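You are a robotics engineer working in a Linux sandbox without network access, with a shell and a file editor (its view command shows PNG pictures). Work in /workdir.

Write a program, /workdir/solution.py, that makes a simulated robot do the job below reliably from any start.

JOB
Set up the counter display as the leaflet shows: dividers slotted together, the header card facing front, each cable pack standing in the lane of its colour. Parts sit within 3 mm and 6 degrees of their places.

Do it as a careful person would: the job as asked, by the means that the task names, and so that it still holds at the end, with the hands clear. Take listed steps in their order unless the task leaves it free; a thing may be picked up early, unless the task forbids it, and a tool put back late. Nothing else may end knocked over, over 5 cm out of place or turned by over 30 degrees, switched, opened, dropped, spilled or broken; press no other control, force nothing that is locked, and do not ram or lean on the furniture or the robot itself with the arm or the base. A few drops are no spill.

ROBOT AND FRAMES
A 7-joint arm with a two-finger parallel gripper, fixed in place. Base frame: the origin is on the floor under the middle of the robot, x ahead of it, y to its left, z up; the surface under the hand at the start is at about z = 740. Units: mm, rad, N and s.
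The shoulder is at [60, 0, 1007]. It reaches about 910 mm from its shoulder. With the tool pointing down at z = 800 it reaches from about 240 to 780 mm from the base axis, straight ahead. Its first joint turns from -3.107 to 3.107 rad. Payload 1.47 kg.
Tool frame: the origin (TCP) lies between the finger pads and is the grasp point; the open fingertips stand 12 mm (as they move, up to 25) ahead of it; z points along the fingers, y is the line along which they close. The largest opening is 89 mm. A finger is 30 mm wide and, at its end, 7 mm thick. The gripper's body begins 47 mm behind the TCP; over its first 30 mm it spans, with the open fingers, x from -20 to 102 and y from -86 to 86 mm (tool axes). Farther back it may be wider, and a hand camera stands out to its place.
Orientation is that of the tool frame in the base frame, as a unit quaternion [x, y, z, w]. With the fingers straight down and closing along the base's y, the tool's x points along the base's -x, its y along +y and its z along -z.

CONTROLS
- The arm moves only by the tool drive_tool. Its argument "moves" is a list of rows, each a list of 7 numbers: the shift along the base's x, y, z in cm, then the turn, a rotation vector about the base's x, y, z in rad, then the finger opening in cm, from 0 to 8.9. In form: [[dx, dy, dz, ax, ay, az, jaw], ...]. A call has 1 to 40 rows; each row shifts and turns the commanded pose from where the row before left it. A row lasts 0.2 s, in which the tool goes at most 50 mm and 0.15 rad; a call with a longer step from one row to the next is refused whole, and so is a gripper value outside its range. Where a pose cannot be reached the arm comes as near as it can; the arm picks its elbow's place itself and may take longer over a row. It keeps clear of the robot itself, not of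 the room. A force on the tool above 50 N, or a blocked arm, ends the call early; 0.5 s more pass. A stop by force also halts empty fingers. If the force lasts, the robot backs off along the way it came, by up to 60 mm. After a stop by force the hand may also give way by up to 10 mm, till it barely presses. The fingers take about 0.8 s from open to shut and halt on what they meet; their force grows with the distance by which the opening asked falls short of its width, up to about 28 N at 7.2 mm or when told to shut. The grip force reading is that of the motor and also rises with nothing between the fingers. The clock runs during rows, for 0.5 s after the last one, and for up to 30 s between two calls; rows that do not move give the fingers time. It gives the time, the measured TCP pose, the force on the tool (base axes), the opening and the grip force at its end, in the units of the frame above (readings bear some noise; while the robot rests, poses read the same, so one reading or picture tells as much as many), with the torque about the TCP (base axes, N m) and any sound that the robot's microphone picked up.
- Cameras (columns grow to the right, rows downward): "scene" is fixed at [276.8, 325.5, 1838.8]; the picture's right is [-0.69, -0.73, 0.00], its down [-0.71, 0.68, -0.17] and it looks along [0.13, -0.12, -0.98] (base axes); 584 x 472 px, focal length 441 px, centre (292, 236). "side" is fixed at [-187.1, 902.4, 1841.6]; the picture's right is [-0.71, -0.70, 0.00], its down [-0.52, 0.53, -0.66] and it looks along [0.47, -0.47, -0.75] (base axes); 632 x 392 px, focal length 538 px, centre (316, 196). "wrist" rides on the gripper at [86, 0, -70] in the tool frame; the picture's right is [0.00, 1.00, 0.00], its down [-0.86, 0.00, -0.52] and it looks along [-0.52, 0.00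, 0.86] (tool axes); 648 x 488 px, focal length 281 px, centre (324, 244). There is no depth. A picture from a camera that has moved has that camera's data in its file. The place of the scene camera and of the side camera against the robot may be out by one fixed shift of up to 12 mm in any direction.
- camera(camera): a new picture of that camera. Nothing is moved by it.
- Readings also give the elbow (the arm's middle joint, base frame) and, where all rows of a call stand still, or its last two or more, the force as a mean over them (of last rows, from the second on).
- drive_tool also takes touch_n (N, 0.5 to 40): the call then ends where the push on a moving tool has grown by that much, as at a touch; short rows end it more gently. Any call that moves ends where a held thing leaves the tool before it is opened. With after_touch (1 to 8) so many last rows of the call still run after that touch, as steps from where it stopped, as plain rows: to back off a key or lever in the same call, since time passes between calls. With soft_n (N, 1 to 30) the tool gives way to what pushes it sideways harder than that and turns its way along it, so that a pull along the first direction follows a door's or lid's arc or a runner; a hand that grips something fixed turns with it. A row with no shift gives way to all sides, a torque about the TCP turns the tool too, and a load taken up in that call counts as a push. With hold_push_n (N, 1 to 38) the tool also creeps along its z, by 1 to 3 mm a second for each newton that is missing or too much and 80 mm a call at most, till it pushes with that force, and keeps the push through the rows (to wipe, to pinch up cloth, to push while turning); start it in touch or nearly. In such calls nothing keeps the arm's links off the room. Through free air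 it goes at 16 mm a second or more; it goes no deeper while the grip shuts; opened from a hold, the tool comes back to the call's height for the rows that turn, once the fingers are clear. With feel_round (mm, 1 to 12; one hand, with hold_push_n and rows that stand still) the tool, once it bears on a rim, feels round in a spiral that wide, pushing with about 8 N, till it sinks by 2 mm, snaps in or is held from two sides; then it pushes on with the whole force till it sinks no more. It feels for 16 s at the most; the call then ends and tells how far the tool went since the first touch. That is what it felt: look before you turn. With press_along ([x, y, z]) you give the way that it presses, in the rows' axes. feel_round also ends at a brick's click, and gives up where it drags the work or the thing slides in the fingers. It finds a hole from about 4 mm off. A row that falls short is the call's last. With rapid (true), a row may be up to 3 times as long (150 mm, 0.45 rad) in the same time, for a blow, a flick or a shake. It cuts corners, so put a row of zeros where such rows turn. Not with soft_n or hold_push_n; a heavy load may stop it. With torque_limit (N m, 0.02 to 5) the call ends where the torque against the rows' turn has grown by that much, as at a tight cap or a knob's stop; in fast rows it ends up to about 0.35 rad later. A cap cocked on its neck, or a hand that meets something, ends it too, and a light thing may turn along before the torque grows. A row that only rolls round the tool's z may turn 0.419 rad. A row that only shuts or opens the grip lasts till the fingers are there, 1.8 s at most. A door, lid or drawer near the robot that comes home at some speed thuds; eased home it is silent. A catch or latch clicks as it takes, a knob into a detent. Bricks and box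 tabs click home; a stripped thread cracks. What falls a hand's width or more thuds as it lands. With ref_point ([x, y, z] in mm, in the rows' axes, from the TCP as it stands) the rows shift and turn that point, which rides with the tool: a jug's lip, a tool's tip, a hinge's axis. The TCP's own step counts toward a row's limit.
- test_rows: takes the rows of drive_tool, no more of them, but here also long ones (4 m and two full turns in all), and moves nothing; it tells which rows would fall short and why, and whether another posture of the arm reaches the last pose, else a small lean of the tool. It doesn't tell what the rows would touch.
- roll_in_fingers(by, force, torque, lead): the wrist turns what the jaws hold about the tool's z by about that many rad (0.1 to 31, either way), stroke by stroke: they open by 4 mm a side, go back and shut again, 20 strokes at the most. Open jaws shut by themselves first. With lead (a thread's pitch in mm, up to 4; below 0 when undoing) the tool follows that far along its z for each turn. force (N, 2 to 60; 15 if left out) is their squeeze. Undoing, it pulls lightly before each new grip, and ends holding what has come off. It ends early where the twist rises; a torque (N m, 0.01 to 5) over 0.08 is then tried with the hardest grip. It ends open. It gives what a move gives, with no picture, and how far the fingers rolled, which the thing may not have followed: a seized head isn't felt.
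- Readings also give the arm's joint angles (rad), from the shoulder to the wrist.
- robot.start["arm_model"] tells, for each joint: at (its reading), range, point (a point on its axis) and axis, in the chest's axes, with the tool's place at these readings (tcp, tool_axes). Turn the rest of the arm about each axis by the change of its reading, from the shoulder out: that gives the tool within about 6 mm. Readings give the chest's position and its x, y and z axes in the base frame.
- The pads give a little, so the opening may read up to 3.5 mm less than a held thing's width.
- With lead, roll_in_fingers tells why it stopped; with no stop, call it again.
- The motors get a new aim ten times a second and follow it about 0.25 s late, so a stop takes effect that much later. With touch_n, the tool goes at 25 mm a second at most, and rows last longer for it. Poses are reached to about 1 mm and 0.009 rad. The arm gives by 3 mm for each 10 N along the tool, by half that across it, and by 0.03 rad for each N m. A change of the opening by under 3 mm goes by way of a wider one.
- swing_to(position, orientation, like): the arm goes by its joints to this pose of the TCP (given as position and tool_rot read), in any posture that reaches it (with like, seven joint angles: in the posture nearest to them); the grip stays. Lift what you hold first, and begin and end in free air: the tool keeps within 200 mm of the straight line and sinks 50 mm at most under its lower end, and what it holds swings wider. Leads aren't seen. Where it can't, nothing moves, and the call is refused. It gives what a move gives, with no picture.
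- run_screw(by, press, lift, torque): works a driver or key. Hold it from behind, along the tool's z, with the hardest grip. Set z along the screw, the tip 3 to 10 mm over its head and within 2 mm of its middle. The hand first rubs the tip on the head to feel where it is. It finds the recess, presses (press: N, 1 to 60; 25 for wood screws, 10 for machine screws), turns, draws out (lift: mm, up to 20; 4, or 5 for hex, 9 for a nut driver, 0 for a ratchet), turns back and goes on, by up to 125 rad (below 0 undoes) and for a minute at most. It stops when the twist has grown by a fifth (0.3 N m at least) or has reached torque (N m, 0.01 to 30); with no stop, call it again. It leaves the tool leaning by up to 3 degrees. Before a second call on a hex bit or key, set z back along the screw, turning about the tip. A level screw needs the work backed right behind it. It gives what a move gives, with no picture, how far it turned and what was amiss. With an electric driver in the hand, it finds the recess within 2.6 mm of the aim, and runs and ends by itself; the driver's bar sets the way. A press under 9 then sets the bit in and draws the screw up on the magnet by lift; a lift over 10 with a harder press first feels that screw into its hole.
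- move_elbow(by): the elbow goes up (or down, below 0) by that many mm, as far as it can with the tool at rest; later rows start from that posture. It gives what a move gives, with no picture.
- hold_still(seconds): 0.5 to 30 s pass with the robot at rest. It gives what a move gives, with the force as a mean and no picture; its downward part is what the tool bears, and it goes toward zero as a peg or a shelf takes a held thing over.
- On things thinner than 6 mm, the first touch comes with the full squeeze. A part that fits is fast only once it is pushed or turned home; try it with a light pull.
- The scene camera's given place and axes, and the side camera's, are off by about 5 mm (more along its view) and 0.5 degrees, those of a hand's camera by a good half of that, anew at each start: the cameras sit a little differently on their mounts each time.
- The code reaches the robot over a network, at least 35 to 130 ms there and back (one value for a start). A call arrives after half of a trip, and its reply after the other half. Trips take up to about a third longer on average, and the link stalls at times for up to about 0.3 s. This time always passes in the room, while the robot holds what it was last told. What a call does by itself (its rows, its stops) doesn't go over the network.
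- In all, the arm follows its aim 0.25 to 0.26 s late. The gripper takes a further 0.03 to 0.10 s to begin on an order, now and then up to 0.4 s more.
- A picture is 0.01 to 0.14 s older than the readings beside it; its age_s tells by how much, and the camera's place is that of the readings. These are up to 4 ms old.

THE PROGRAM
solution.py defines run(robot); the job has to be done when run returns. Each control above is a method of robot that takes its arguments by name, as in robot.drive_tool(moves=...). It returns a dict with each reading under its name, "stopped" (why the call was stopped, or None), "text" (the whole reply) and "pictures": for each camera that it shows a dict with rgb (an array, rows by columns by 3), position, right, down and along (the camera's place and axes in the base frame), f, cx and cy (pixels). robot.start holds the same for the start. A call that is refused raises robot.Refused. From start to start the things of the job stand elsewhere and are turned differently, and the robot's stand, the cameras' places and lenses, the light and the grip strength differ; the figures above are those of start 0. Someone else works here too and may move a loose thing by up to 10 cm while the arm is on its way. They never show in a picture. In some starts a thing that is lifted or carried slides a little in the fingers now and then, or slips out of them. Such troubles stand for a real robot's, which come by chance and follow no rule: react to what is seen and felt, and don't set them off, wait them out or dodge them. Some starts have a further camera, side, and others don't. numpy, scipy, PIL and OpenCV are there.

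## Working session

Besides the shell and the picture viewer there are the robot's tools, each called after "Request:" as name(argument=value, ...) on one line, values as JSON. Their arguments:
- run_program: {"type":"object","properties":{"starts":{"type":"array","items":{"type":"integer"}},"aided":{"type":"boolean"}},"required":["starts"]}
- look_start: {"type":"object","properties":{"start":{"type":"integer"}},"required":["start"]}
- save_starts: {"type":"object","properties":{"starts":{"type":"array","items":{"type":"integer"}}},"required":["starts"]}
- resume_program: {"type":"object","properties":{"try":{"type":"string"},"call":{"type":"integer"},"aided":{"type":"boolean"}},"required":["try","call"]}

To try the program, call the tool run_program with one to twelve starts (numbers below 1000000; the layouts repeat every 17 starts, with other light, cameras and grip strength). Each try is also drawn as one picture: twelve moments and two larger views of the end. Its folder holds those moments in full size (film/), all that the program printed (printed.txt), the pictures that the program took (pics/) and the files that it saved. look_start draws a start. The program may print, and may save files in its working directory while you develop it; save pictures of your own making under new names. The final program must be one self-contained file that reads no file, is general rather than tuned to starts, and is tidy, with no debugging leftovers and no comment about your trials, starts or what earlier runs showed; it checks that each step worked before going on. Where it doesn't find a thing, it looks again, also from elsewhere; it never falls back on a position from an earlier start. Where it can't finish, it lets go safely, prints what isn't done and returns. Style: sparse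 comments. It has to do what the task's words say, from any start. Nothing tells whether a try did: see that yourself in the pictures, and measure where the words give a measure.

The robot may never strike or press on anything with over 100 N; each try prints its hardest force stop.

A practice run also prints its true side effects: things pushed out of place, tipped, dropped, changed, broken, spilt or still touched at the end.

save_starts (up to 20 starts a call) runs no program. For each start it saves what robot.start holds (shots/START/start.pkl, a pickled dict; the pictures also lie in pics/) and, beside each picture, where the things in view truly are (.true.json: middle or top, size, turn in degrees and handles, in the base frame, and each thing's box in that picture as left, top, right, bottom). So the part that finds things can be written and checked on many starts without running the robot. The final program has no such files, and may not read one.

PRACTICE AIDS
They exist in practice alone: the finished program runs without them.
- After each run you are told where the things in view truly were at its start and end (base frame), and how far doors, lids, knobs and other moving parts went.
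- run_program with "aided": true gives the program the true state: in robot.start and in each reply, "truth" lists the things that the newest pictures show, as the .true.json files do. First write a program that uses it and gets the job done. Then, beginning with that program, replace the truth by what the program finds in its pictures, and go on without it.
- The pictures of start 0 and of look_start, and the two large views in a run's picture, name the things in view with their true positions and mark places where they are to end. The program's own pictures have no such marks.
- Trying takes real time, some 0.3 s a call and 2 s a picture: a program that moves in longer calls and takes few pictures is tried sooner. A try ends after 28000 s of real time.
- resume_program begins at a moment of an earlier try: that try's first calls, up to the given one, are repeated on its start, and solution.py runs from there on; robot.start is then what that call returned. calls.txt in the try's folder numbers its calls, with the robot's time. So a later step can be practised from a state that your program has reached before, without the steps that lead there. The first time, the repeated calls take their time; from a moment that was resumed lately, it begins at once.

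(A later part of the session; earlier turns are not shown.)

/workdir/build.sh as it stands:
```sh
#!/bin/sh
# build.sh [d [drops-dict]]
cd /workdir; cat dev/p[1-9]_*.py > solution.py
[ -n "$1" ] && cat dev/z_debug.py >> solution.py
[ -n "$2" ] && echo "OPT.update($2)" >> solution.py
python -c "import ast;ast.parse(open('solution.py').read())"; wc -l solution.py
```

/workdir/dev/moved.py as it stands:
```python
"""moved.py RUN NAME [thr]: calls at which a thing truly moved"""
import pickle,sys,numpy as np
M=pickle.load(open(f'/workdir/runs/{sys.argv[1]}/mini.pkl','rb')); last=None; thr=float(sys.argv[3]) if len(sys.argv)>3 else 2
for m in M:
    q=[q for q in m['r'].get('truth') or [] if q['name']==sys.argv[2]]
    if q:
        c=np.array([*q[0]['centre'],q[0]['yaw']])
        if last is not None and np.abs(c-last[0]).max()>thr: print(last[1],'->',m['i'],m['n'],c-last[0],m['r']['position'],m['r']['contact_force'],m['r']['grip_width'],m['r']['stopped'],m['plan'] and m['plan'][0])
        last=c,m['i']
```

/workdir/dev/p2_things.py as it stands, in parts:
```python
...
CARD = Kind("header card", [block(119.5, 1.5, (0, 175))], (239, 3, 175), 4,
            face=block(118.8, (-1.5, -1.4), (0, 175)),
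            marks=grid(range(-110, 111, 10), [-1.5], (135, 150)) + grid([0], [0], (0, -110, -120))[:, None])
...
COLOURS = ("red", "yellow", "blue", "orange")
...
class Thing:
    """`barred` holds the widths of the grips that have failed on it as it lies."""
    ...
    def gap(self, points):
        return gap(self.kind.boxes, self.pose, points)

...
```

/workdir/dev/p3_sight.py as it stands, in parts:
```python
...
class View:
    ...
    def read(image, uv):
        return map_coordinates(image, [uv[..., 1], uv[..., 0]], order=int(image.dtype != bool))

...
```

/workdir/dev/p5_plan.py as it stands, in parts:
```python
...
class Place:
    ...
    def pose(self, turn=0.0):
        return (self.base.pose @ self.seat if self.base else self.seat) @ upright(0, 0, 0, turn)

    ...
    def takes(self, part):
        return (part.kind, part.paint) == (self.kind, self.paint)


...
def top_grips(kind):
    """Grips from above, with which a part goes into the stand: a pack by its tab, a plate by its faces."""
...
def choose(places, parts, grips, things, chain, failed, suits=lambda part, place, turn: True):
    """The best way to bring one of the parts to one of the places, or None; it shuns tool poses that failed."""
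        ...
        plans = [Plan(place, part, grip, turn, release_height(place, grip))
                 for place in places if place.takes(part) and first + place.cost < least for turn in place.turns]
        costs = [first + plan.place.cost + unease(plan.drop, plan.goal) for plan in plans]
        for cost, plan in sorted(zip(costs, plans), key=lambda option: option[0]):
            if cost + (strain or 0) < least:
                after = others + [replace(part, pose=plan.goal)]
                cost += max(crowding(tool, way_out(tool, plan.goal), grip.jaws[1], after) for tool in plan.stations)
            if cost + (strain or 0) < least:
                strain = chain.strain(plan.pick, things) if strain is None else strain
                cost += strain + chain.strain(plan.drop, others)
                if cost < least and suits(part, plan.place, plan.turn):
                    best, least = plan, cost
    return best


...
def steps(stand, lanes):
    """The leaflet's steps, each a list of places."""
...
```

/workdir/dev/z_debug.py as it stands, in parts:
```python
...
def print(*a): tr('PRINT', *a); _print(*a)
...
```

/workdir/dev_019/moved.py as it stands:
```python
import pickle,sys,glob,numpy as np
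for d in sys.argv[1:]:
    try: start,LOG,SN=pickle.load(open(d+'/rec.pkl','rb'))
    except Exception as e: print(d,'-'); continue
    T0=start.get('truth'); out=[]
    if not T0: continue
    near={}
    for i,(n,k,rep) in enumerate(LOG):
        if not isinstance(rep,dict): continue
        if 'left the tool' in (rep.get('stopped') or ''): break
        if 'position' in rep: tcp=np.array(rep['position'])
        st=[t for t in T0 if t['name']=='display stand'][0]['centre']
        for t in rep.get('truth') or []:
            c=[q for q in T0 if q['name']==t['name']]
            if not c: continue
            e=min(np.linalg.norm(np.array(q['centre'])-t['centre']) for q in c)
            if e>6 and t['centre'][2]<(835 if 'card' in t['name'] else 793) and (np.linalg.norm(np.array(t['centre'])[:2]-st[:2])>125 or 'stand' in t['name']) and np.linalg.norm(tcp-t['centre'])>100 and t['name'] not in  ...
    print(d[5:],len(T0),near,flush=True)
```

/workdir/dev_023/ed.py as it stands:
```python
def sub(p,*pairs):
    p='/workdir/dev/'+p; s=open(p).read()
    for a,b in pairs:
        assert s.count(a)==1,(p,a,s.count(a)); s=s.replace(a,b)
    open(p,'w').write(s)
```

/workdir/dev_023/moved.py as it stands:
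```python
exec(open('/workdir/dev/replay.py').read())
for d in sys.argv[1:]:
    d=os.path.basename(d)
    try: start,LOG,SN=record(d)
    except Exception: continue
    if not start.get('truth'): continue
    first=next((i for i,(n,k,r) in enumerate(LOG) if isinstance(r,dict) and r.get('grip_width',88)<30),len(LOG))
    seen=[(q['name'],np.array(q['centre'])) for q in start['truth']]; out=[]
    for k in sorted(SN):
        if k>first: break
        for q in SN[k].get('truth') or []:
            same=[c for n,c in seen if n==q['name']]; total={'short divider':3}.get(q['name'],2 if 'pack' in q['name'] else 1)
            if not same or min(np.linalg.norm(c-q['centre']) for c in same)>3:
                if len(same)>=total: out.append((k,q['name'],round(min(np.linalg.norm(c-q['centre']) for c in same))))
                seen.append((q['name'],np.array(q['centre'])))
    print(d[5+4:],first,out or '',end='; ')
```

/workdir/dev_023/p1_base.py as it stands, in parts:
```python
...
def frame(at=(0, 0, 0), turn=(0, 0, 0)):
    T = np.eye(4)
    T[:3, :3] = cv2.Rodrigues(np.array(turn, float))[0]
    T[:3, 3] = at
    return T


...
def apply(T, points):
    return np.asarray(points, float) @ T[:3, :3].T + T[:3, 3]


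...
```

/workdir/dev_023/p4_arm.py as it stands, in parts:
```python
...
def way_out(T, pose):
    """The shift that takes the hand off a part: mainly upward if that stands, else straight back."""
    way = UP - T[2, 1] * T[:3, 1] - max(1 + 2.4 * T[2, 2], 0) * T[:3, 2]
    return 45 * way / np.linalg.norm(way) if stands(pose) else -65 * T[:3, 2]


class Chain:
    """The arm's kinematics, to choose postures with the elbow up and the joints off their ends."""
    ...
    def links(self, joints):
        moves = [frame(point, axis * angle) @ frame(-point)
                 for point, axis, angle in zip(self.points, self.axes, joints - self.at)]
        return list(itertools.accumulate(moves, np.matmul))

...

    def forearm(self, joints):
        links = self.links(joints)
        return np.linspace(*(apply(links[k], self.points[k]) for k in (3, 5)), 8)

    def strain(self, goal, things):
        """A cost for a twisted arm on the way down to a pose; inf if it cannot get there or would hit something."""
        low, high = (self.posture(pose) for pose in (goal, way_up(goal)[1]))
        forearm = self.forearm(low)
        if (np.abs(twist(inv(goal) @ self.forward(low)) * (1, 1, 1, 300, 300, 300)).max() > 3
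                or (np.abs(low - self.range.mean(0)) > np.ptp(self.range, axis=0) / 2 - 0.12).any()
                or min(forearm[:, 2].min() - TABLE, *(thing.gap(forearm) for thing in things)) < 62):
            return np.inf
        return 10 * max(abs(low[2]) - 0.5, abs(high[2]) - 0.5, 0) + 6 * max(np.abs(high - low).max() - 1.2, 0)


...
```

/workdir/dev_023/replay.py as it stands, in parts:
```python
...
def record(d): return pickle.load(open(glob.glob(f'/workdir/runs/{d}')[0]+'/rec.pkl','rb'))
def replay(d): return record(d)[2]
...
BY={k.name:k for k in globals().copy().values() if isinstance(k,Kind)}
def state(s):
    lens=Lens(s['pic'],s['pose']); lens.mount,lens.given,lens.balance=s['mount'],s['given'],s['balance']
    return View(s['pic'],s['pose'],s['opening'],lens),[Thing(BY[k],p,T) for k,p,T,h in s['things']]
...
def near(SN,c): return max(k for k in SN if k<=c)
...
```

```bash
cd /workdir && cat dev/z_debug.py dev/ed.py dev/tr.sh dev/endscore.py; head -c 1500 /tmp/e023.txt; ls runs | tail -30; nproc; free -g
```

```text
import pickle, time, traceback
np.set_printoptions(precision=1, suppress=True, linewidth=200)
TR = []; LOG = []; ST = {}; MINI = []
OPT = dict(drops={}, most=4, steps=None, cap=1100, drag=0, moved=0, again=0, late=22, wall=1800, stand=0)
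class Cut(BaseException): pass
def tr(*x): TR.append(f"{len(LOG)} " + ' '.join(f'{v:.2f}' if isinstance(v, float) else str(v) for v in x))
SN = {}
def snap():
    i = ST.pop('snap', 0)
    if i:
        j = ST['job']; rep = LOG[i - 1][2]
        SN[i] = dict(pic=rep['pictures']['wrist'], truth=rep.get('truth'), pose=j.arm.pose, opening=j.arm.opening, mount=j.lens.mount, given=j.lens.given, balance=j.lens.balance, things=[(t.kind.name, t.paint, j.arm.pose @ j.hold if h else t.pose.copy(), h) for t in j.things for h in [bool(j.plan) and t is j.plan.part]])
class Rec:
    def __init__(s, r): s.r, s.start, s.Refused = r, r.start, r.Refused
    def __getattr__(s, n):
        def f(**k):
            snap(); fake = False
            if len(LOG) > OPT['cap'] or time.time() - ST['t0'] > OPT['wall']: raise Cut
            if n == 'swing_to' and ST.get('drop') is not None:
                a = ST['job'].arm; way = np.array(k['position']) - a.pose[:3, 3]; c = max(int(np.linalg.norm(way) / 22), 1)
                if ST['drop'] < c: n_, k = 'drive_tool', dict(moves=[[*map(float, way / c / 10), 0, 0, 0, a.jaw / 10]] * c); return getattr(s, n_)(**k)
                ST['drop'] -= c
            if n == 'drive_tool' and ST.get('drop') is not None:
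                m = k['moves']
                if ST['drop'] < len(m):
                    d = ST['drop']; w = ST['job'].arm.opening / 10 + 0.5
                    k = dict(moves=m[:d] + [[*r[:6], w] for r in m[d:d + 3]]); fake = True; ST['drop'] = None
                else: ST['drop'] -= len(m)
            try: rep = getattr(s.r, n)(**k)
            except s.r.Refused as e: LOG.append((n, k, str(e))); tr('REFUSED', str(e)[:200]); raise
            if fake:
                rep = dict(s.r.drive_tool(moves=[[0, 0, 0, 0, 0, 0, m[0][6]]])); rep['stopped'] = 'practice: the held thing left the tool'
            LOG.append((n, k, rep)); j = ST['job']
            MINI.append(dict(i=len(LOG), n=n, k=k, r={a: b for a, b in rep.items() if a not in ('pictures', 'text')}, aim=j.arm.aim, hold=j.hold if j.plan else None, stand=j.stand and j.stand.pose, plan=ST.get('cur') and (ST['cur'].place.name, ST['cur'].goal, ST['cur'].part.pose, ST['cur'].grip.tool, ST.get('var'))))
            if n == 'camera': ST['snap'] = len(LOG)
            if rep.get('truth'): ST['truth'] = rep['truth']
            if rep.get('stopped'): tr('   stop:', rep['stopped'][:60], np.array(rep['contact_force']), np.array(rep['position']))
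            if 'feel_round' in k: tr('  FEEL', [l for l in rep['text'].split('\n') if 'feel' in l or 'felt' in l][:2])
            return rep
        return f
def deg6(T): t = twist(T); return np.concatenate([t[:3], np.degrees(t[3:])])
def spy(owner, name, say, before=None):
    old = owner[name] if isinstance(owner, dict) else getattr(owner, name)
    def new(*a, **k):
        if before: before(*a, **k)
        ST['d'] = ST.get('d', 0) + (name in ('fit_from', 'search', 'locate'))
        try: r = old(*a, **k)
        finally: ST['d'] -= name in ('fit_from', 'search', 'locate')
        if not ST['d'] and say: say(r, *a, **k)
        return r
    if isinstance(owner, dict): owner[name] = new
    else: setattr(owner, name, new)
def _fit(r, views, thing, *a, **k): tr('  fit', thing, float(r[1]), deg6(inv(thing.pose) @ r[0]))
def _loc(a, goal):
    j = ST['job']; return deg6(inv(goal @ j.hold) @ a.pose @ j.hold) if j.plan else deg6(inv(goal) @ a.pose)
def _state(t):
    c = [q for q in ST.get('truth') or [] if q['name'] == str(t)]; q = min(c, key=lambda q: np.linalg.norm(q['centre'] - t.middle), default=None)
    return (t.middle, 'up', (t.pose[2, :3] * 100).round(), 'TRUE', *((q['centre'] - t.middle, q['tilt']) if q else ()))
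def _tilt(T): return round(np.degrees(np.arccos(np.clip(-T[2, 2], -1, 1))))
def _carry(j, goal):
    p = OPT['drops'].get(j.plan.part.kind.name, 0) if id(j.plan.part) not in ST else OPT['again']
    if ST.get('n', 0) < OPT['most'] and ST['rng'].random() < p:
        ST[id(j.plan.part)] = 1; ST['n'] = ST.get('n', 0) + 1; ST['drop'] = int(ST['rng'].integers(3, OPT['late'])); tr('INJECT', ST['drop'])
def _plan(j, p):
    ST['cur'] = p; ST['var'] = ST['rng'].integers(0, 12, 4)
    if p.final and p.part.standing and ('m', id(p.part)) not in ST and ST['rng'].random() < OPT['moved']:
        ST['m', id(p.part)] = 1
        for _ in range(50):
            a = ST['rng'].random() * 6.3; T = shifted(p.part.pose, ST['rng'].uniform(10, 100) * np.array([np.cos(a), np.sin(a), 0])) @ upright(0, 0, 0, ST['rng'].normal() * .3)
            if p.part.kind is PACK and min(t.gap(apply(T, PACK.hull)) for t in j.things if t is not p.part) > 15: tr('BELIEF', (T - p.part.pose)[:2, 3]); p.part.pose = T; break
    if p.final and 'stand' not in ST and ST['rng'].random() < OPT['stand']:
        for _ in range(80):
            a = ST['rng'].random() * 6.3; T = shifted(j.stand.pose, ST['rng'].uniform(10, 100) * np.array([np.cos(a), np.sin(a), 0])) @ upright(0, 0, 0, ST['rng'].normal() * .2)
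            if radius(T[:3, 3]) > 380 and min(t.gap(apply(T, STAND.hull)) for t in j.things if t is not j.stand and t not in j.stand.riders) > 15: tr('BELIEF STAND', (T - j.stand.pose)[:2, 3]); j.stand.move(T); ST['stand'] = 1; break
    tr('PLAN', p.place.name or 'aside ' + (p.place.base.kind.name if p.place.base else 'table'), '|', p.part, p.part.middle.round(), 'tilts', _tilt(p.pick), _tilt(p.drop), 'w', p.grip.width, 'to', (p.goal @ p.part.kind.pivot)[:3, 3].round(), p.goal[2, :3].round())
_detour = detour
def detour(part, homes, things, table, chain, failed):
    if part.lying and ('d', id(part)) not in ST:
        ST['d', id(part)] = 1
        if ST['rng'].random() < OPT['drag'] and (p := choose(perches(part, things, table)[-1], [part], presses(part), things, chain, failed)): tr('FORCED DRAG'); return p
    t0 = time.process_time(); p = _detour(part, homes, things, table, chain, failed); tr('detour' if p else 'NOPLAN', part, time.process_time() - t0); return p
_steps = steps
def steps(*a): s = _steps(*a); return [s[k] for k in OPT['steps']] if OPT['steps'] else s
G = globals()
spy(G, 'fit', _fit); spy(G, 'fit_from', _fit)
spy(G, 'search', lambda r, v, kind, paint, *a: tr('search', kind.name, paint, [(round(float(s), 2), *t.middle[:2].round().astype(int).tolist()) for s, t in r]))
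spy(G, 'calibrate', lambda r, lens, v, st: tr('calib', lens.mount[:3, 3], st.pose[:3, 3], 'labels', read_labels(v[:4], st.pose)[1]))
spy(G, 'locate', lambda r, v, t, *a: tr('LOCATE', t, len(v), float(r[1]), *_state(replace(t, pose=r[0]))))
spy(Job, 'move', None, _plan)
spy(Arm, 'press_along', lambda r, a, s: tr('  DRAGGED', s, a.pose[:3, 3], a.force))
spy(Arm, 'trim', lambda r, a, goal, *x: tr('  trim', _loc(a, goal)))
spy(Arm, 'feel_down', lambda r, a, goal, *x: tr('  down' if r else '  CATCH', _loc(a, goal), a.force, (a.torque * 100).round()))
spy(Job, 'grasp', lambda r, j, p: tr('  held', j.arm.opening, deg6(inv(p.pick) @ j.arm.pose)))
spy(Job, 'carry', lambda r, j, g: (ST.update(drop=None), tr('  carried', round(j.plan.part.kind.lowest(j.arm.pose @ j.hold) - TABLE))), _carry)
spy(Job, 'release', None, lambda j: tr('  seated', deg6(inv(j.plan.goal) @ j.arm.pose @ j.hold), 'w', j.arm.opening))
spy(Job, 'review', lambda r, j, s: [tr('REVIEW', t, *_state(t)) for t in j.loose if not t.standing])
spy(Job, 'inspect', lambda r, j, pl: [tr('INSPECT', p.name, bool(p.part), min((deg6(inv(p.pose(s) @ p.kind.pivot) @ t.pose @ p.kind.pivot) for s in p.turns), key=lambda e: abs(e[5]))) for p, t in ST['pl']], lambda j, pl: ST.update(pl=[(p, p.part) for p in pl]))
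spy(Job, '__init__', lambda r, j, *a: ST.update(job=j))
_print = print
def print(*a): tr('PRINT', *a); _print(*a)
_run = run
def run(robot):
    ST['t0'] = t0 = time.time(); ST['rng'] = np.random.default_rng(int(robot.start['pictures']['wrist']['rgb'].sum()))
    try: _run(Rec(robot))
    except Cut: print('CUT OFF')
    except BaseException: print(traceback.format_exc()[-700:])
    tr('time', time.time() - t0, time.process_time())
    open('trace.txt', 'w').write('\n'.join(TR) + '\n')
    pickle.dump(MINI, open('mini.pkl', 'wb'))
    snap(); pickle.dump((dict(robot.start), LOG, SN), open('rec.pkl', 'wb'))
def sub(p,*pairs):
    p='/workdir/dev/'+p; s=open(p).read()
    for a,b in pairs:
        assert s.count(a)==1,(p,a,s.count(a)); s=s.replace(a,b)
    open(p,'w').write(s)
#!/bin/sh
# tr.sh RUN FROM TO [all]
P="fit |search|calib|trim|down|carried|FEEL|detour|INJECT|practice"; [ -n "$4" ] && P="search|calib"
grep -vE "$P" /workdir/runs/$1/trace.txt | awk -v a=$2 -v b=$3 '$1>=a && $1<=b' | sed -e 's/stopped in row [0-9]*: //; s/the force on the tool changed by as much a*/touch/; s/ divider//g; s/  */ /g; s/Trying again: //' | cut -c1-160
"""stdin lines: start | stand x y yaw | long | 3 shorts | card | 8 packs (r r y y b b o o), each x y yaw"""
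import sys, numpy as np
for line in sys.stdin:
    v = line.split()
    if not v: continue
    a = np.array(v[1:], float).reshape(-1, 3); st = a[0]
    def rel(x, y, yaw):
        c, s = np.cos(np.radians(yaw)), np.sin(np.radians(yaw)); p = (a[1:, :2] - (x, y)) @ np.array([[c, -s], [s, c]])
        g = np.array([(0, -4)] + [(round(q[0] / 60) * 60, -4) for q in p[1:4]] + [(0, 44.5)] + [(-90 + 60 * (k // 2), 18 if q[1] > -4 else -26) for k, q in enumerate(p[5:])])
        return p - g, g
    # the stand's rounded pose, refined within its rounding by the dividers and card
    c = [(st + (dx, dy, dw)) for dx in np.linspace(-.5, .5, 5) for dy in np.linspace(-.5, .5, 5) for dw in np.linspace(-.5, .5, 11)]
    w = np.array([np.exp(-(rel(*q)[0][:5] ** 2).sum() / 2 / .5 ** 2 - (rel(*q)[0][5:] ** 2).sum() / 2 / 1.5 ** 2) for q in c]); q = (np.array(c) * w[:, None]).sum(0) / w.sum()
    e, g = rel(*q); d = np.linalg.norm(e, axis=1); raw = np.linalg.norm(rel(*st)[0], axis=1)
    yaw = (a[1:, 2] - q[2] + 45) % 90 - 45; card = (a[5, 2] - st[2] + 180) % 360 - 180
    print(v[0], 'plates %.1f' % d[:5].max(), 'packs', d[5:].round(1), 'raw max %.1f' % raw.max(), 'yaw %.1f' % abs(yaw).max(), 'card', card, 'distinct', len({tuple(x) for x in g[1:]}) == 12)
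152 324 515 -56 320 513 -56 320 512 -146 354 463 -146 287 562 -146 360 540 -56 251 574 125 287 600 125 284 526 -55 320 551 -56 319 474 -56 356 501 127 390 451 124 354 426 125
153 495 271 -85 491 271 -85 492 271 -175 496 211 -175 486 330 -175 539 275 -85 462 358 96 505 363 95 468 298 -85 511 303 -84 517 243 -85 473 238 95 523 183 -84 478 179 96
154 419 181 -112 415 183 -112 392 127 158 415 182 158 438 238 158 459 165 -112 428 273 -112 470 258 -112 405 218 -112 447 202 -112 384 164 69 424 145 -113 402 89 -112 361 108 69
155 446 258 -97 442 259 -97 435 199 173 442 258 174 449 318 173 490 252 -97 430 350 81 475 345 82 426 291 83 468 286 -98 461 225 -97 416 232 83 453 166 82 410 172 81
156 223 469 -47 220 466 -47 220 466 -137 261 422 -137 179 510 -137 255 499 -47 143 517 133 175 547 134 184 473 -47 216 503 -47 258 459 -47 225 429 134 298 415 132 266 385 133
157 308 521 -151 306 525 -151 307 524 -62 253 496 -62 358 554 -61 329 481 -151 397 548 28 375 587 29 322 559 -152 343 519 -152 270 528 -151 290 491 29 238 463 29 216 501 28
158 341 487 58 345 485 -122 345 485 -32 313 433 -32 376 536 -32 304 510 58 317 397 58 281 418 62 310 471 58 349 449 -122 342 524 -122 377 498 61 372 573 58 410 551 58
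159 316 502 -27 314 499 -27 261 526 -118 314 499 -117 367 471 -118 335 542 -27 224 520 153 244 561 -28 278 495 153 296 532 -23 351 504 -27 332 467 -27 384 439 -27 405 477 -27
160 453 158 -64 449 157 116 449 157 -154 423 211 -154 475 103 -154 492 178 -64 431 247 115 390 228 116 457 194 116 416 1023_start154
023_start155
023_start156
023_start157
023_start158
023_start159
023_start160
023_start161
023_start162
023_start163
024_start164
024_start165
024_start166
024_start167
024_start168
024_start169
024_start175
024_start176
025_start177
025_start178
025_start179
025_start180
025_start181
025_start182
025_start183
025_start184
025_start185
025_start186
025_start187
025_start188
2
               total        used        free      shared  buff/cache   available
Mem:               3           0           2           0           1           3
Swap:              0           0           0
```

```bash
cd /workdir && cat runs/025_start184/printed.txt; dev/tr.sh 025_start184 0 2000 | head -90; cat dev/mini.py; ls -la runs/025_start184
```

```text
Trying again: the part slipped out.
Trying again: the arm did not get there (stopped in row 10: the arm was blocked (forearm on something outside); the commanded pose is now the measured one).
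Trying again: the stand was not found again.
Trying again: the stand was not found again.
Trying again: the stand was not found again.
Trying again: the stand was not found again.
Trying again: the stand was not found again.
Trying again: the stand was not found again.
Trying again: the stand was not found again.
Trying again: the stand was not found again.
CUT OFF
46 PLAN long | long [510. 530. 770.] tilts 15 15 w 3 to [482. 250. 770.] [0. 0. 1.]
56 held 3.30 [-0.4 0.5 0.1 0. -0.1 -0.3]
59 PRINT the part slipped out.
61 seated [185.8 -49.7 75.5 0.2 -0.2 -3.2] w 0.10
79 LOCATE long 4 0.90 [540.1 502.4 782. ] up [ 0. -79. 62.] TRUE [ 0.9 -0.4 1. ] 52
95 LOCATE long 4 0.92 [540.6 502.3 781.2] up [ 0. 79. 61.] TRUE [ 0.4 -0.3 1.8] 52
95 LOCATE short 4 0.39 [250. 534.8 760.3] up [13. 56. 82.] TRUE [210. 55.2 9.7] 0
111 LOCATE short 4 0.00 [250.1 540.4 761.8] up [ 8. 45. 89.] TRUE [209.9 49.6 8.2] 0
111 REVIEW long [540.6 502.3 781.2] up [ 0. 79. 61.] TRUE [ 0.4 -0.3 1.8] 52
111 PLAN aside rack | long [541. 502. 781.] tilts 72 30 w 3 to [510. 454. 864.] [-1. -0. 0.]
115 stop: the arm was blocked (forearm on something [ 0.4 -0.4 0.2] [590.3 328.2 859.1]
115 PRINT the arm did not get there (the arm was blocked (forearm on something outside); the commanded pose is now the measured one).
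131 REVIEW long [540.2 502.5 782.7] up [ 0. 79. 61.] TRUE [ 0.8 -0.5 0.3] 52
131 PLAN aside stand | long [540. 502. 783.] tilts 38 90 w 52 to [527. 297. 863.] [-1. 0. 0.]
140 held 51.80 [ 0.1 0.2 4.3 0.2 -0.1 -0. ]
169 seated [ 5.4 -0.8 0.6 0.3 -0.1 0.1] w 51.80
257 PRINT the stand was not found again.
343 PRINT the stand was not found again.
429 PRINT the stand was not found again.
515 PRINT the stand was not found again.
601 PRINT the stand was not found again.
687 PRINT the stand was not found again.
773 PRINT the stand was not found again.
859 PRINT the stand was not found again.
901 PRINT CUT OFF
901 time 1193.94 271.31
"""mini.py RUN A B NAME..: per-call readings with the truth of some things"""
import pickle,sys,numpy as np
M=pickle.load(open(f'/workdir/runs/{sys.argv[1]}/mini.pkl','rb'))
for m in M:
    if int(sys.argv[2])<=m['i']<=int(sys.argv[3]) and m['n']!='camera':
        r=m['r']; k=m['k']
        T=[[int(v) for v in (*q['centre'],q['yaw'],q['tilt'])] for n in sys.argv[4:] for q in sorted([q for q in r.get('truth') or [] if n in q['name']],key=lambda q:np.linalg.norm(np.subtract(q['centre'],r['position'])))[:1]]
        print(m['i'],m['n'][:5],len(k.get('moves',[])),k.get('touch_n',''),r['position'],r['contact_force'],r['wrist_torque'],r['grip_width'],(r['stopped'] or '')[18:40],*T)
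total 323928
drwxr-xr-x   4 agent agent      4096 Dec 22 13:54 .
drwxr-xr-x 153 agent agent      4096 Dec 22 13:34 ..
-rw-r--r--   1 agent agent     18777 Jan  1  1970 calls.txt
drwxr-xr-x   2 agent agent      4096 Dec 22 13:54 film
-rw-r--r--   1 agent agent   1577866 Jan  1  1970 film.png
-rw-r--r--   1 agent agent   2660351 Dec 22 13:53 mini.pkl
drwxr-xr-x   2 agent agent     32768 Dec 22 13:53 pics
-rw-r--r--   1 agent agent       561 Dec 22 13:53 printed.txt
-rw-r--r--   1 agent agent 327252704 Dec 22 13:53 rec.pkl
-rw-r--r--   1 agent agent     86821 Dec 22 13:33 solution.py
-rw-r--r--   1 agent agent     33898 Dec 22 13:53 trace.txt
```

```bash
cd /workdir && cat dev/load.py dev/replay.py dev/t15.py; df -h /workdir | tail -1; du -sh runs
```

```text
import pickle,glob,sys,time; sys.path.insert(0,'/workdir')
from mont import mont
for _f in sorted(glob.glob('/workdir/dev/p[1-9]_*.py')): exec(compile(open(_f).read(),_f,'exec'))
np.set_printoptions(precision=2,suppress=True,linewidth=200)
KINDS={'display stand':(STAND,'dark'),'long divider':(LONG,'white'),'short divider':(SHORT,'white'),'header card':(CARD,'green'),**{c+' cable pack':(PACK,c) for c in COLOURS}}
def true_thing(t):
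    k,p=KINDS[t['name']]; return Thing(k,p,upright(*t['centre'][:2],t['foot_top_z'][0],rad(t['yaw'])))
def draw(view,things,others=None,reach=2,sc=1):
    im=cv2.resize((255*np.clip(view.raw*view.lens.balance/255,0,1)**.8).astype(np.uint8),None,fx=sc,fy=sc,interpolation=cv2.INTER_CUBIC)
    for t in things:
        _,uv,_=outline(view,t,t.pose,others or things,reach)
        for q in uv: cv2.circle(im,tuple(((q+.5)*sc-.5).round().astype(int)),0,(255,0,255),-1)
        for q in match(view,t,t.pose,others or things,reach).uv: cv2.circle(im,tuple(((q+.5)*sc-.5).round().astype(int)),0,(0,255,0),-1)
    return im
def boot(log,mode=0):
    if mode:
        P=[frame(l['pic']['position'],Rotation.from_matrix(np.transpose([l['pic'][n] for n in ('right','down','along')])).as_rotvec()) for l in log]
        x=np.linalg.lstsq(np.vstack([np.hstack([l['pose'][:3,:3],np.eye(3)]) for l in log]),np.hstack([p[:3,3]-l['pose'][:3,3] for p,l in zip(P,log)]),rcond=None)[0]
        M=frame(x[:3],np.mean([turn_of(inv(l['pose'])@p) for p,l in zip(P,log)],0))
        log=[dict(l,pose=between(l['pose'],shifted(p,-x[3:])@inv(M),mode)) for p,l in zip(P,log)]
    lens=Lens(log[0]['pic'],log[0]['pose']); V=[View(l['pic'],l['pose'],l['opening'],lens) for l in log]
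    S=[v for v,l in zip(V,log) if l['tag']=='survey']; C=[v for v,l in zip(V,log) if l['tag']=='stand']; lens.set_balance(S)
    R=search(S,STAND,'dark',[],3); st=R[0][1]
    L=[read_labels(C,st.pose@upright(0,0,0,t))[1] for t in (0,np.pi)]; k=int(np.argmax(L)); st.pose=st.pose@upright(0,0,0,k*np.pi)
    st.riders=[Thing(LABEL,c,st.pose@frame((x,-49.75,0))) for x,c in zip(LANES,COLOURS)]
    calibrate(lens,C+S,st); [v.refresh() for v in V]
    return lens,V,S,C,st,R,L,k
"""replay(dir, upto): runs the try's own solution.py on its recorded replies; SN[call] = snapshots after each stand/part fit"""
import pickle,sys,os,copy,glob; sys.path.insert(0,'/workdir')
from mont import mont
def record(d): return pickle.load(open(glob.glob(f'/workdir/runs/{d}')[0]+'/rec.pkl','rb'))
def replay(d): return record(d)[2]
def deg6(T): t = twist(T); return np.concatenate([t[:3], np.degrees(t[3:])])
exec(open('/workdir/dev/load.py').read())
BY={k.name:k for k in globals().copy().values() if isinstance(k,Kind)}
def state(s):
    lens=Lens(s['pic'],s['pose']); lens.mount,lens.given,lens.balance=s['mount'],s['given'],s['balance']
    return View(s['pic'],s['pose'],s['opening'],lens),[Thing(BY[k],p,T) for k,p,T,h in s['things']]
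def show(SN,calls,cols=2,sc=1,out='/tmp/a.png',reach=2):
    ims=[]
    for c in calls:
        v,th=state(SN[c]); ims.append(draw(v,[t for t in th if t.paint!='wood'],th,reach,sc))
    mont(ims,out,cols,1)
def near(SN,c): return max(k for k in SN if k<=c)
def crops(items,cols=2,out='/tmp/a.png',size=(320,250),sc=2):
    """items: (dir, call, (x,y))"""
    ims=[]; last=None
    for d,c,(x,y) in items:
        if d!=last: SN=replay(d); last=d
        v,th=state(SN[near(SN,c)]); im=draw(v,[t for t in th if t.paint!='wood'],th,2,sc); ims.append(im[int(sc*y):int(sc*(y+size[1])),int(sc*x):int(sc*(x+size[0]))])
    mont(ims,out,cols,1)
def wire(v,pose,boxes,sc,im,col=(255,0,255)):
    for b in boxes:
        c=corners(b)
        for i in range(8):
            for j in range(i):
                if (c[i]!=c[j]).sum()==1:
                    p=((v.pixels(apply(pose,c[[i,j]]))+.5)*sc-.5).round().astype(int); cv2.line(im,tuple(p[0]),tuple(p[1]),col,1)
def around(v,point,size=(200,150),sc=2,wires=()):
    im=cv2.resize((255*np.clip(v.raw*v.lens.balance/255,0,1)**.8).astype(np.uint8),None,fx=sc,fy=sc,interpolation=cv2.INTER_CUBIC)
    for t in wires: wire(v,t.pose,t.kind.boxes,sc,im)
    x,y=np.clip(v.pixels(np.array(point,float))-np.array(size)/2,0,np.array([648,488])-size).astype(int)
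    return im[y*sc:(y+size[1])*sc,x*sc:(x+size[0])*sc]
"""t15.py RUN CALL kind [barred]: offline rescue from a recorded state"""
exec(open('/workdir/dev/lib13.py').read())
d,c,kind=sys.argv[1],int(sys.argv[2]),{'l':LONG,'s':SHORT,'p':PACK,'c':CARD}[sys.argv[3]]
_,table,chain=scene(d); SN=replay(d); th=state(SN[min(k for k in SN if k>c)])[1]
part=min([t for t in th if t.kind is kind and not t.standing],key=lambda t:np.linalg.norm(t.middle-th[0].middle)); part.barred=tuple(map(int,sys.argv[4:]))
homes=[p for s in steps(th[0],COLOURS) for p in s if p.takes(part)]
print(d,part.middle.round(),deg6(inv(th[0].pose)@part.pose@kind.pivot).round(),rescue(part,th,table,chain,homes))
/dev/vda        252G  5.6G   76G   7% /
3.1G	runs
```

```bash
cd /workdir && cat dev/lib13.py dev/t13.py; cat > /tmp/f1.py <<'E'
exec(open('/workdir/dev/replay.py').read())
start,LOG,SN=record('025_start184')
tool=frame(start['position'],Rotation.from_quat(start['tool_rot']).as_rotvec())
ch=Chain(start,tool)
v,th=state(SN[near(SN,111)])
card=[t for t in th if t.kind is CARD][0]
print(card.pose[:3,3], np.degrees(card.front))
for i in range(111,118):
    n,k,r=LOG[i-1]
    if n=='camera':continue
    q=np.array(r['joint angles']); L=ch.links(q)
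    P=[apply(L[k],ch.points[k]) for k in range(7)]
    print(i,n,r['position'],'fore gap',card.gap(ch.forearm(q)),[round(card.gap(p[None])) for p in P], P[3].round(),P[4].round(),P[5].round(),P[6].round())
print(ch.points, ch.axes, tool)
E
python /tmp/f1.py
```

```text
exec(open('/workdir/dev/lib8.py').read())
def name(p):
    b=p.place.base.kind.name[:4] if p.place.base else 'tab'
    return f"[{'DRAG' if not p.grip.width else 'w%d'%p.grip.width} {b} {'xyz'[np.abs(p.goal[2,:3]).argmax()]} {tilt(p.pick)}>{tilt(p.drop)}]"
def rescue(part,th,table,chain,homes):
    out=''; t0=time.time()
    for _ in range(5):
        p=choose(homes,[part],top_grips(part.kind),th,chain,[])
        if p: return f'OK {out} {name(p)} {time.time()-t0:.0f}s'
        p=detour(part,homes,th,table,chain,[])
        if not p: break
        out+=name(p); part.pose=p.goal; part.barred=()
    return f'FAIL {out} {time.time()-t0:.0f}s'
def prepare(th,kind,rng):
    """puts earlier parts in place; gives the part and its homes"""
    S=steps(th[0],COLOURS); i={LONG:0,SHORT:1,CARD:2}.get(kind) if kind is not PACK else rng.integers(3,5)
    done=[p for s in S[:i] for p in s]+list(rng.permutation(S[i])[:rng.integers(len(S[i]))]); used=[]
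    for p in done:
        t=next(t for t in th if p.takes(t) and t not in used); t.pose=p.pose(); used.append(t)
    homes=[p for p in S[i] if p not in done]
    return rng.choice([t for t in th if t not in used and homes[0].takes(t)]),homes
exec(open('/workdir/dev/lib13.py').read())
kind={'l':LONG,'s':SHORT,'p':PACK,'c':CARD}[sys.argv[1]]; n=int(sys.argv[2])
for d in sys.argv[3:]:
  for k in range(n):
    rng=np.random.default_rng([k,int(d[-2:])]); th,table,chain=scene(d); part,homes=prepare(th,kind,rng); a=part.middle
    for _ in range(300):
        at=a+(th[0].middle-a)*rng.random()+rng.normal(size=3)*50
        att=frame(turn=(np.pi/2*rng.choice([-1,1]),0,0)) if kind is not PACK or rng.random()<.7 else frame(turn=(0,np.pi/2,0))
        T=kind.levelled(upright(*at,rng.random()*6.3)@att@inv(kind.pivot),0); H=apply(T,kind.hull)
        room=min(min(t.gap(H),gap(kind.boxes,T,t.hull)) for t in th if t is not part)
        if 0<room<(12 if k%2 else 999) and not (np.abs(apply(inv(th[0].pose),H)[:,:2])<(122,48)).all(1).any(): break
    else: continue
    part.pose=T; print(d[-2:],k,part.middle[:2].round(),round(room),rescue(part,th,table,chain,homes),flush=True)
[579.36 -50.06 744.  ] 179.91426011075455
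112 drive_tool [283.7, 463.6, 1078.2] fore gap 584.810699543601 [525, 525, 629, 606, 615, 615, 581] [  99.   81. 1291.] [ 251.  396. 1325.] [ 251.  396. 1325.] [ 284.  464. 1228.]
113 swing_to [580.5, 326.1, 1075.9] fore gap 262.8284347332611 [525, 525, 481, 430, 263, 263, 247] [ 269.   28. 1217.] [ 612.   91. 1179.] [ 612.   91. 1179.] [ 640.  197. 1122.]
114 drive_tool [581.4, 326.0, 876.5] fore gap 95.96400715343407 [525, 525, 406, 354, 96, 96, 141] [ 315.   39. 1156.] [622. 102. 999.] [622. 102. 999.] [642. 196. 922.]
115 drive_tool [590.3, 328.2, 859.1] fore gap 88.22102833761815 [525, 525, 391, 340, 88, 88, 146] [ 322.   41. 1143.] [628. 106. 984.] [628. 106. 984.] [649. 199. 906.]
116 drive_tool [590.1, 326.0, 1075.1] fore gap 263.4538146216809 [525, 525, 472, 421, 263, 263, 249] [ 275.   25. 1211.] [ 619.   91. 1179.] [ 619.   91. 1179.] [ 649.  196. 1122.]
117 swing_to [461.0, 360.9, 1078.8] fore gap 495.3917125636346 [525, 525, 599, 563, 502, 502, 440] [ 148.   75. 1281.] [ 406.  310. 1325.] [ 406.  310. 1325.] [ 462.  361. 1228.]
[[  60.     -0.08 1007.  ]
 [  60.     -0.08 1007.  ]
 [ 100.42  210.04 1207.1 ]
 [ 143.23  185.16 1224.6 ]
 [ 402.12  -48.54 1265.2 ]
 [ 402.12  -48.54 1265.2 ]
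 [ 450.54 -107.12 1168.2 ]] [[ 0.    0.    1.  ]
 [ 0.98 -0.19  0.  ]
 [ 0.14  0.72  0.68]
 [ 0.56  0.51 -0.65]
 [ 0.64 -0.77 -0.05]
 [ 0.77  0.64 -0.  ]
 [-0.    0.   -1.  ]] [[  -1.    -0.    -0.   450.6]
 [  -0.     1.    -0.  -107. ]
 [   0.     0.    -1.  1018.6]
 [   0.     0.     0.     1. ]]
```

```bash
cd /workdir && cat >> /tmp/f1.py <<'E'
q=np.array(LOG[114][2]['joint angles']); L=ch.links(q)
W=apply(L[5],ch.points[5]); a5=L[4][:3,:3]@ch.axes[4]; a6=L[5][:3,:3]@ch.axes[5]; R=np.array([a5,a6,np.cross(a5,a6)])
for t in th:
    H=(t.hull-W)@R.T; d=np.linalg.norm(np.c_[np.maximum(H[:,0],0),H[:,1:]],axis=1); print(t,H[d.argmin()].round(),round(d.min()))
print(q)
E
python /tmp/f1.py | tail -24; python dev/mini.py 025_start184 111 117 header stand; python dev/moved.py 025_start184 header | head
```

```text
 [   0.     0.    -1.  1018.6]
 [   0.     0.     0.     1. ]]
stand [  60. -166. -111.] 208
label [  20. -147. -320.] 352
label [  12. -174. -267.] 319
label [   5. -201. -214.] 294
label [  -3. -229. -161.] 280
rack [ 155.  -31. -353.] 387
short divider [  50.  -61. -402.] 409
short divider [  71.   -3. -505.] 510
header card [ -0. -88.  -8.] 88
holder [  97. -186.  -33.] 212
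red cable pack [   6. -185.  -21.] 186
red cable pack [-126. -306.  -12.] 306
yellow cable pack [-132. -353.   94.] 365
yellow cable pack [-129. -266. -122.] 292
blue cable pack [ -40. -201.  -84.] 218
blue cable pack [-211. -394.   20.] 394
orange cable pack [ -72. -278.   39.] 281
orange cable pack [-163. -313.  -77.] 323
leaflet [138.  78. -81.] 178
long divider [ 116.  -32. -319.] 341
short divider [ 136.   19. -410.] 432
[ 0.14  0.92  0.07  1.34  1.13  1.51 -1.35]
112 drive 5  [283.7, 463.6, 1078.2] [-0.5, 1.1, 0.0] [-0.03, -0.02, -0.01] 15.5  [579, -50, 831, -90, 1] [485, 250, 769, -86, 0]
113 swing 0  [580.5, 326.1, 1075.9] [0.2, 0.1, 0.0] [-0.01, -0.01, 0.01] 15.5  [579, -50, 831, -90, 1] [485, 250, 769, -86, 0]
114 drive 40 6 [581.4, 326.0, 876.5] [-0.3, 0.2, 0.4] [0.0, -0.01, 0.01] 15.5  [579, -50, 831, -90, 1] [485, 250, 769, -86, 0]
115 drive 13 6 [590.3, 328.2, 859.1] [0.4, -0.4, 0.2] [0.01, 0.02, 0.0] 15.5  the arm was blocked ( [582, -48, 833, -90, 2] [485, 250, 769, -86, 0]
116 drive 9  [590.1, 326.0, 1075.1] [0.2, 0.0, -0.3] [-0.01, -0.02, 0.0] 15.5  [580, -49, 831, -90, 0] [485, 250, 769, -86, 0]
117 swing 0  [461.0, 360.9, 1078.8] [-0.4, 0.4, 0.5] [0.02, -0.02, 0.0] 15.5  [580, -49, 831, -90, 0] [485, 250, 769, -86, 0]
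```

View /workdir/start0/pics/000_scene.png

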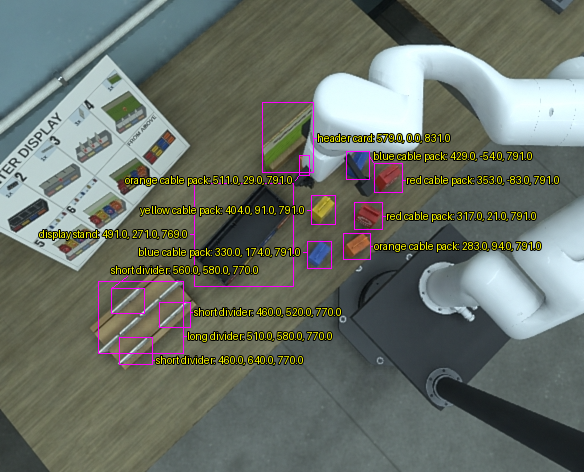

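```bash
cd /workdir && python - <<'E'
exec(open('dev/ed.py').read())
sub('p4_arm.py',
('''    def forearm(self, joints):
        links = self.links(joints)
        return np.linspace(*(apply(links[k], self.points[k]) for k in (3, 5)), 8)

    def strain(self, goal, things):
''','''    def forearm(self, joints):
        """Points from the elbow to the wrist, whose housing bulges to one side."""
        links = self.links(joints)
        wrist = apply(links[5], self.points[5] - np.outer((0, 38), self.axes[5]))
        return np.vstack(np.linspace(apply(links[3], self.points[3]), wrist, 8))

    def strain(self, goal, way, things):
'''),
('''        forearm = self.forearm(low)
''','''        forearm = np.vstack([self.forearm(low) + shift for shift in (0, way)])
'''))
sub('p5_plan.py',
('''chain.strain(plan.pick, things)''','''chain.strain(plan.pick, plan.way_in, things)'''),
('''chain.strain(plan.drop, others)''','''chain.strain(plan.drop, way_out(plan.drop, plan.goal), others)'''))
E
cat dev/t8.py dev/lib8.py; ls -la runs/*/rec.pkl | awk '{print $9, int($5/1e6)}' | sed 's/runs\///; s/\/rec.pkl//' | tr '\n' ';'
```

```text
exec(open('/workdir/dev/lib8.py').read())
if __name__=='__main__':
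  for d in sys.argv[1:]:
    t0=time.time(); th,table,chain=scene(d); out=f"{d} {round(time.time()-t0)}s leaf{sum(t.kind is LEAFLET for t in th)}"; t0=time.time(); placed=[]
    for step in steps(th[0],COLOURS):
        todo=list(step)
        while todo:
            parts=[t for t in th if t not in placed and any(p.takes(t) for p in todo)]
            p=choose(todo,parts,top_grips(todo[0].kind),th,chain,[])
            if not p:
                r=aside(parts[0],th,table,chain); out+=r or ' FAIL'
                if not r or out.count('aside')>3: todo.pop()
                continue
            out+=f' {str(p.part)[0]}{tilt(p.pick)}/{round(cramp(p.pick))}'; p.part.pose=p.goal; placed.append(p.part); todo.remove(p.place)
    print(out,round(time.time()-t0),flush=True)
"""offline planner on a recorded layout: scene(d) -> things, table, chain"""
exec(open('/workdir/dev/surv.py').read())
def scene(d):
    c=f'/tmp/sc_{d}.pkl'
    if not os.path.exists(c):
        V,th,T=survey(d); start=record(d)[0]
        for kind,paint,count in NEEDED:
            f=[t for s,t in search(V,kind,paint,th)[:count]]; th+=f
            if kind is CARD: th.append(Thing(HOLDER,'wood',f[0].pose))
        tb=bare_table(V,th); th+=leaflets(tb,th)
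        pickle.dump(([(t.kind.name,t.paint,t.pose) for t in th],tb,{k:v for k,v in start.items() if k!='pictures'}),open(c,'wb'))
    th,tb,start=pickle.load(open(c,'rb')); th=[Thing(BY[k],p,T) for k,p,T in th]; th[0].riders=th[1:5]
    return th,tb,Chain(start,frame(start['position'],Rotation.from_quat(start['tool_rot']).as_rotvec()))
def tilt(T): return round(np.degrees(np.arccos(np.clip(-T[2,2],-1,1))))
def aside(part,th,table,chain):
    homes=[p for st in steps(th[0],COLOURS) for p in st]
    p=detour(part,homes,th,table,chain,[])
    if p: a=tilt(p.pick); part.pose=p.goal; return f' [aside {p.place.base.kind.name if p.place.base else "table"} w{p.grip.width} {a}>{tilt(p.drop)}]'
012_start23 14;012_start28 18;012_start37 18;012_start43 36;012_start44 34;012_start46 18;012_start49 36;013_start23 13;013_start37 38;014_start23 27;016_start73 32;016_start74 36;024_start164 73;024_start165 66;024_start166 52;024_start167 52;024_start168 83;024_start169 33;024_start175 125;024_start176 52;025_start177 35;025_start178 66;025_start179 39;025_start180 45;025_start181 37;025_start182 43;025_start183 44;025_start184 327;025_start185 57;025_start186 90;025_start187 36;025_start188 53;
```

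```bash
cd /workdir && ls /tmp/sc_* 2>/dev/null; cat > dev/t24.py <<'E'
"""t24.py RUN..: nominal plans from the state at the first PLAN of a recorded try"""
exec(open('/workdir/dev/replay.py').read())
def tilt(T): return round(np.degrees(np.arccos(np.clip(-T[2,2],-1,1))))
def scene(d):
    c=f'/workdir/dev/scenes/{d}.pkl'
    if not os.path.exists(c):
        start,LOG,SN=record(d); k=min(k for k in SN if len(SN[k]['things'])>15)
        pickle.dump((SN[k]['things'],{k:v for k,v in start.items() if k!='pictures'}),open(c,'wb'))
    th,start=pickle.load(open(c,'rb')); th=[Thing(BY[k],p,T) for k,p,T,h in th]; th[0].riders=th[1:5]
    return th,Chain(start,frame(start['position'],Rotation.from_quat(start['tool_rot']).as_rotvec()))
for d in sys.argv[1:]:
    th,chain=scene(d); out=d; t0=time.time(); placed=[]
    for step in steps(th[0],COLOURS):
        todo=list(step)
        while todo:
            parts=[t for t in th if t not in placed and any(p.takes(t) for p in todo)]
            p=choose(todo,parts,top_grips(todo[0].kind),th,chain,[])
            if not p: out+=' NONE'; t=parts[0]; q=next(q for q in todo if q.takes(t)); t.pose=q.pose(); placed.append(t); todo.remove(q); continue
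            out+=f' {str(p.part)[0]}{tilt(p.pick)}'; p.part.pose=p.goal; placed.append(p.part); todo.remove(p.place)
    print(out,round(time.time()-t0),flush=True)
E
mkdir -p dev/scenes; (python dev/t24.py 025_start177 025_start178 025_start179 025_start180 025_start181 025_start182 024_start175 024_start176 > /tmp/o1.txt 2>&1 &) ; python dev/t24.py 025_start183 025_start185 025_start186 025_start187 025_start188 024_start167 ; sleep 20; cat /tmp/o1.txt
```

```text
/tmp/sc_014_start19.pkl
/tmp/sc_014_start23.pkl
/tmp/sc_014_start33.pkl
/tmp/sc_014_start37.pkl
/tmp/sc_014_start44.pkl
/tmp/sc_015_start40.pkl
/tmp/sc_015_start52.pkl
/tmp/sc_015_start55.pkl
/tmp/sc_015_start56.pkl
/tmp/sc_015_start58.pkl
/tmp/sc_015_start59.pkl
/tmp/sc_015_start62.pkl
/tmp/sc_015_start63.pkl
/tmp/sc_015_start64.pkl
/tmp/sc_015_start65.pkl
/tmp/sc_016_start68.pkl
/tmp/sc_016_start70.pkl
/tmp/sc_016_start71.pkl
/tmp/sc_016_start75.pkl
/tmp/sc_017_start87.pkl
/tmp/sc_017_start92.pkl
/tmp/sc_017_start97.pkl
/tmp/sc_018_start102.pkl
/tmp/sc_018_start104.pkl
/tmp/sc_018_start106.pkl
/tmp/sc_018_start108.pkl
/tmp/sc_018_start109.pkl
/tmp/sc_018_start110.pkl
/tmp/sc_018_start112.pkl
/tmp/sc_018_start113.pkl
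025_start183 l15 s10 s10 s10 h10 b11 r11 o11 y11 b11 r11 o11 y11 9
025_start185 l20 s10 s20 s35 h10 y11 o11 r11 b11 r11 o11 y11 b11 10
025_start186 l20 s10 s20 s30 h10 b11 r11 o11 y11 b11 r11 o11 y11 10
025_start187 l15 s10 s20 s20 h10 y11 o11 r11 b11 y11 o11 r11 b11 8
025_start188 l15 s10 s10 s10 h10 r11 b11 o11 y11 r11 b11 o11 y11 8
024_start167 l15 s10 s10 s15 h10 b11 r11 o11 y11 b11 r11 o11 y11 9
025_start177 l15 s10 s10 s10 h10 o11 r11 b20 y20 o11 r11 b20 y20 24
025_start178 l15 s10 s10 s10 h10 y11 o11 r11 b11 b11 r11 o11 y0 10
025_start179 l15 s10 s10 s10 h10 b11 r11 o11 y11 b11 r11 o11 y11 10
025_start180 l15 s10 s10 s10 h10 b11 r11 o11 y11 y11 o11 r11 b11 11
025_start181 l35 s10 s35 s60 h10 b11 r11 o11 y11 b11 r11 o11 y0 9
025_start182 l20 s10 s20 s35 h10 b11 r11 o11 y11 b11 r11 o11 y11 10
```

```bash
cd /workdir && ./build.sh && awk 'length>120{print FILENAME": "FNR": "length": "$0}' dev/p[1-6]_*.py; python -m pyflakes solution.py 2>&1 | head
```

```text
1680 solution.py
dev/p3_sight.py: 105: 121:                 mask = ((hue - low) % 360 < high - low) & (saturation > (0.3 if paint == "blue" else 0.4)) & (value > 25)
dev/p5_plan.py: 92: 121:             Grip(hand((0, 0, max(level, 82 + 15 * abs(np.sin(tilt)))), -np.pi / 2, tilt) @ frame((0, 0, -tip_ahead(40))),
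dev/p5_plan.py: 228: 121:         return free(None, [upright(*spot, azimuth(spot) + yaw) @ T for spot in spots for yaw in yaws for T in attitudes])
dev/p6_job.py: 216: 121:         """Measures how the held part sits in the fingers, where it may have slid down; small changes are passed over."""
dev/p6_job.py: 404: 122:         shown = [place for step in steps for place in step if (place.paint == "white") == (steps[-1][0].paint == "white")]
python3.13: No module named pyflakes
```

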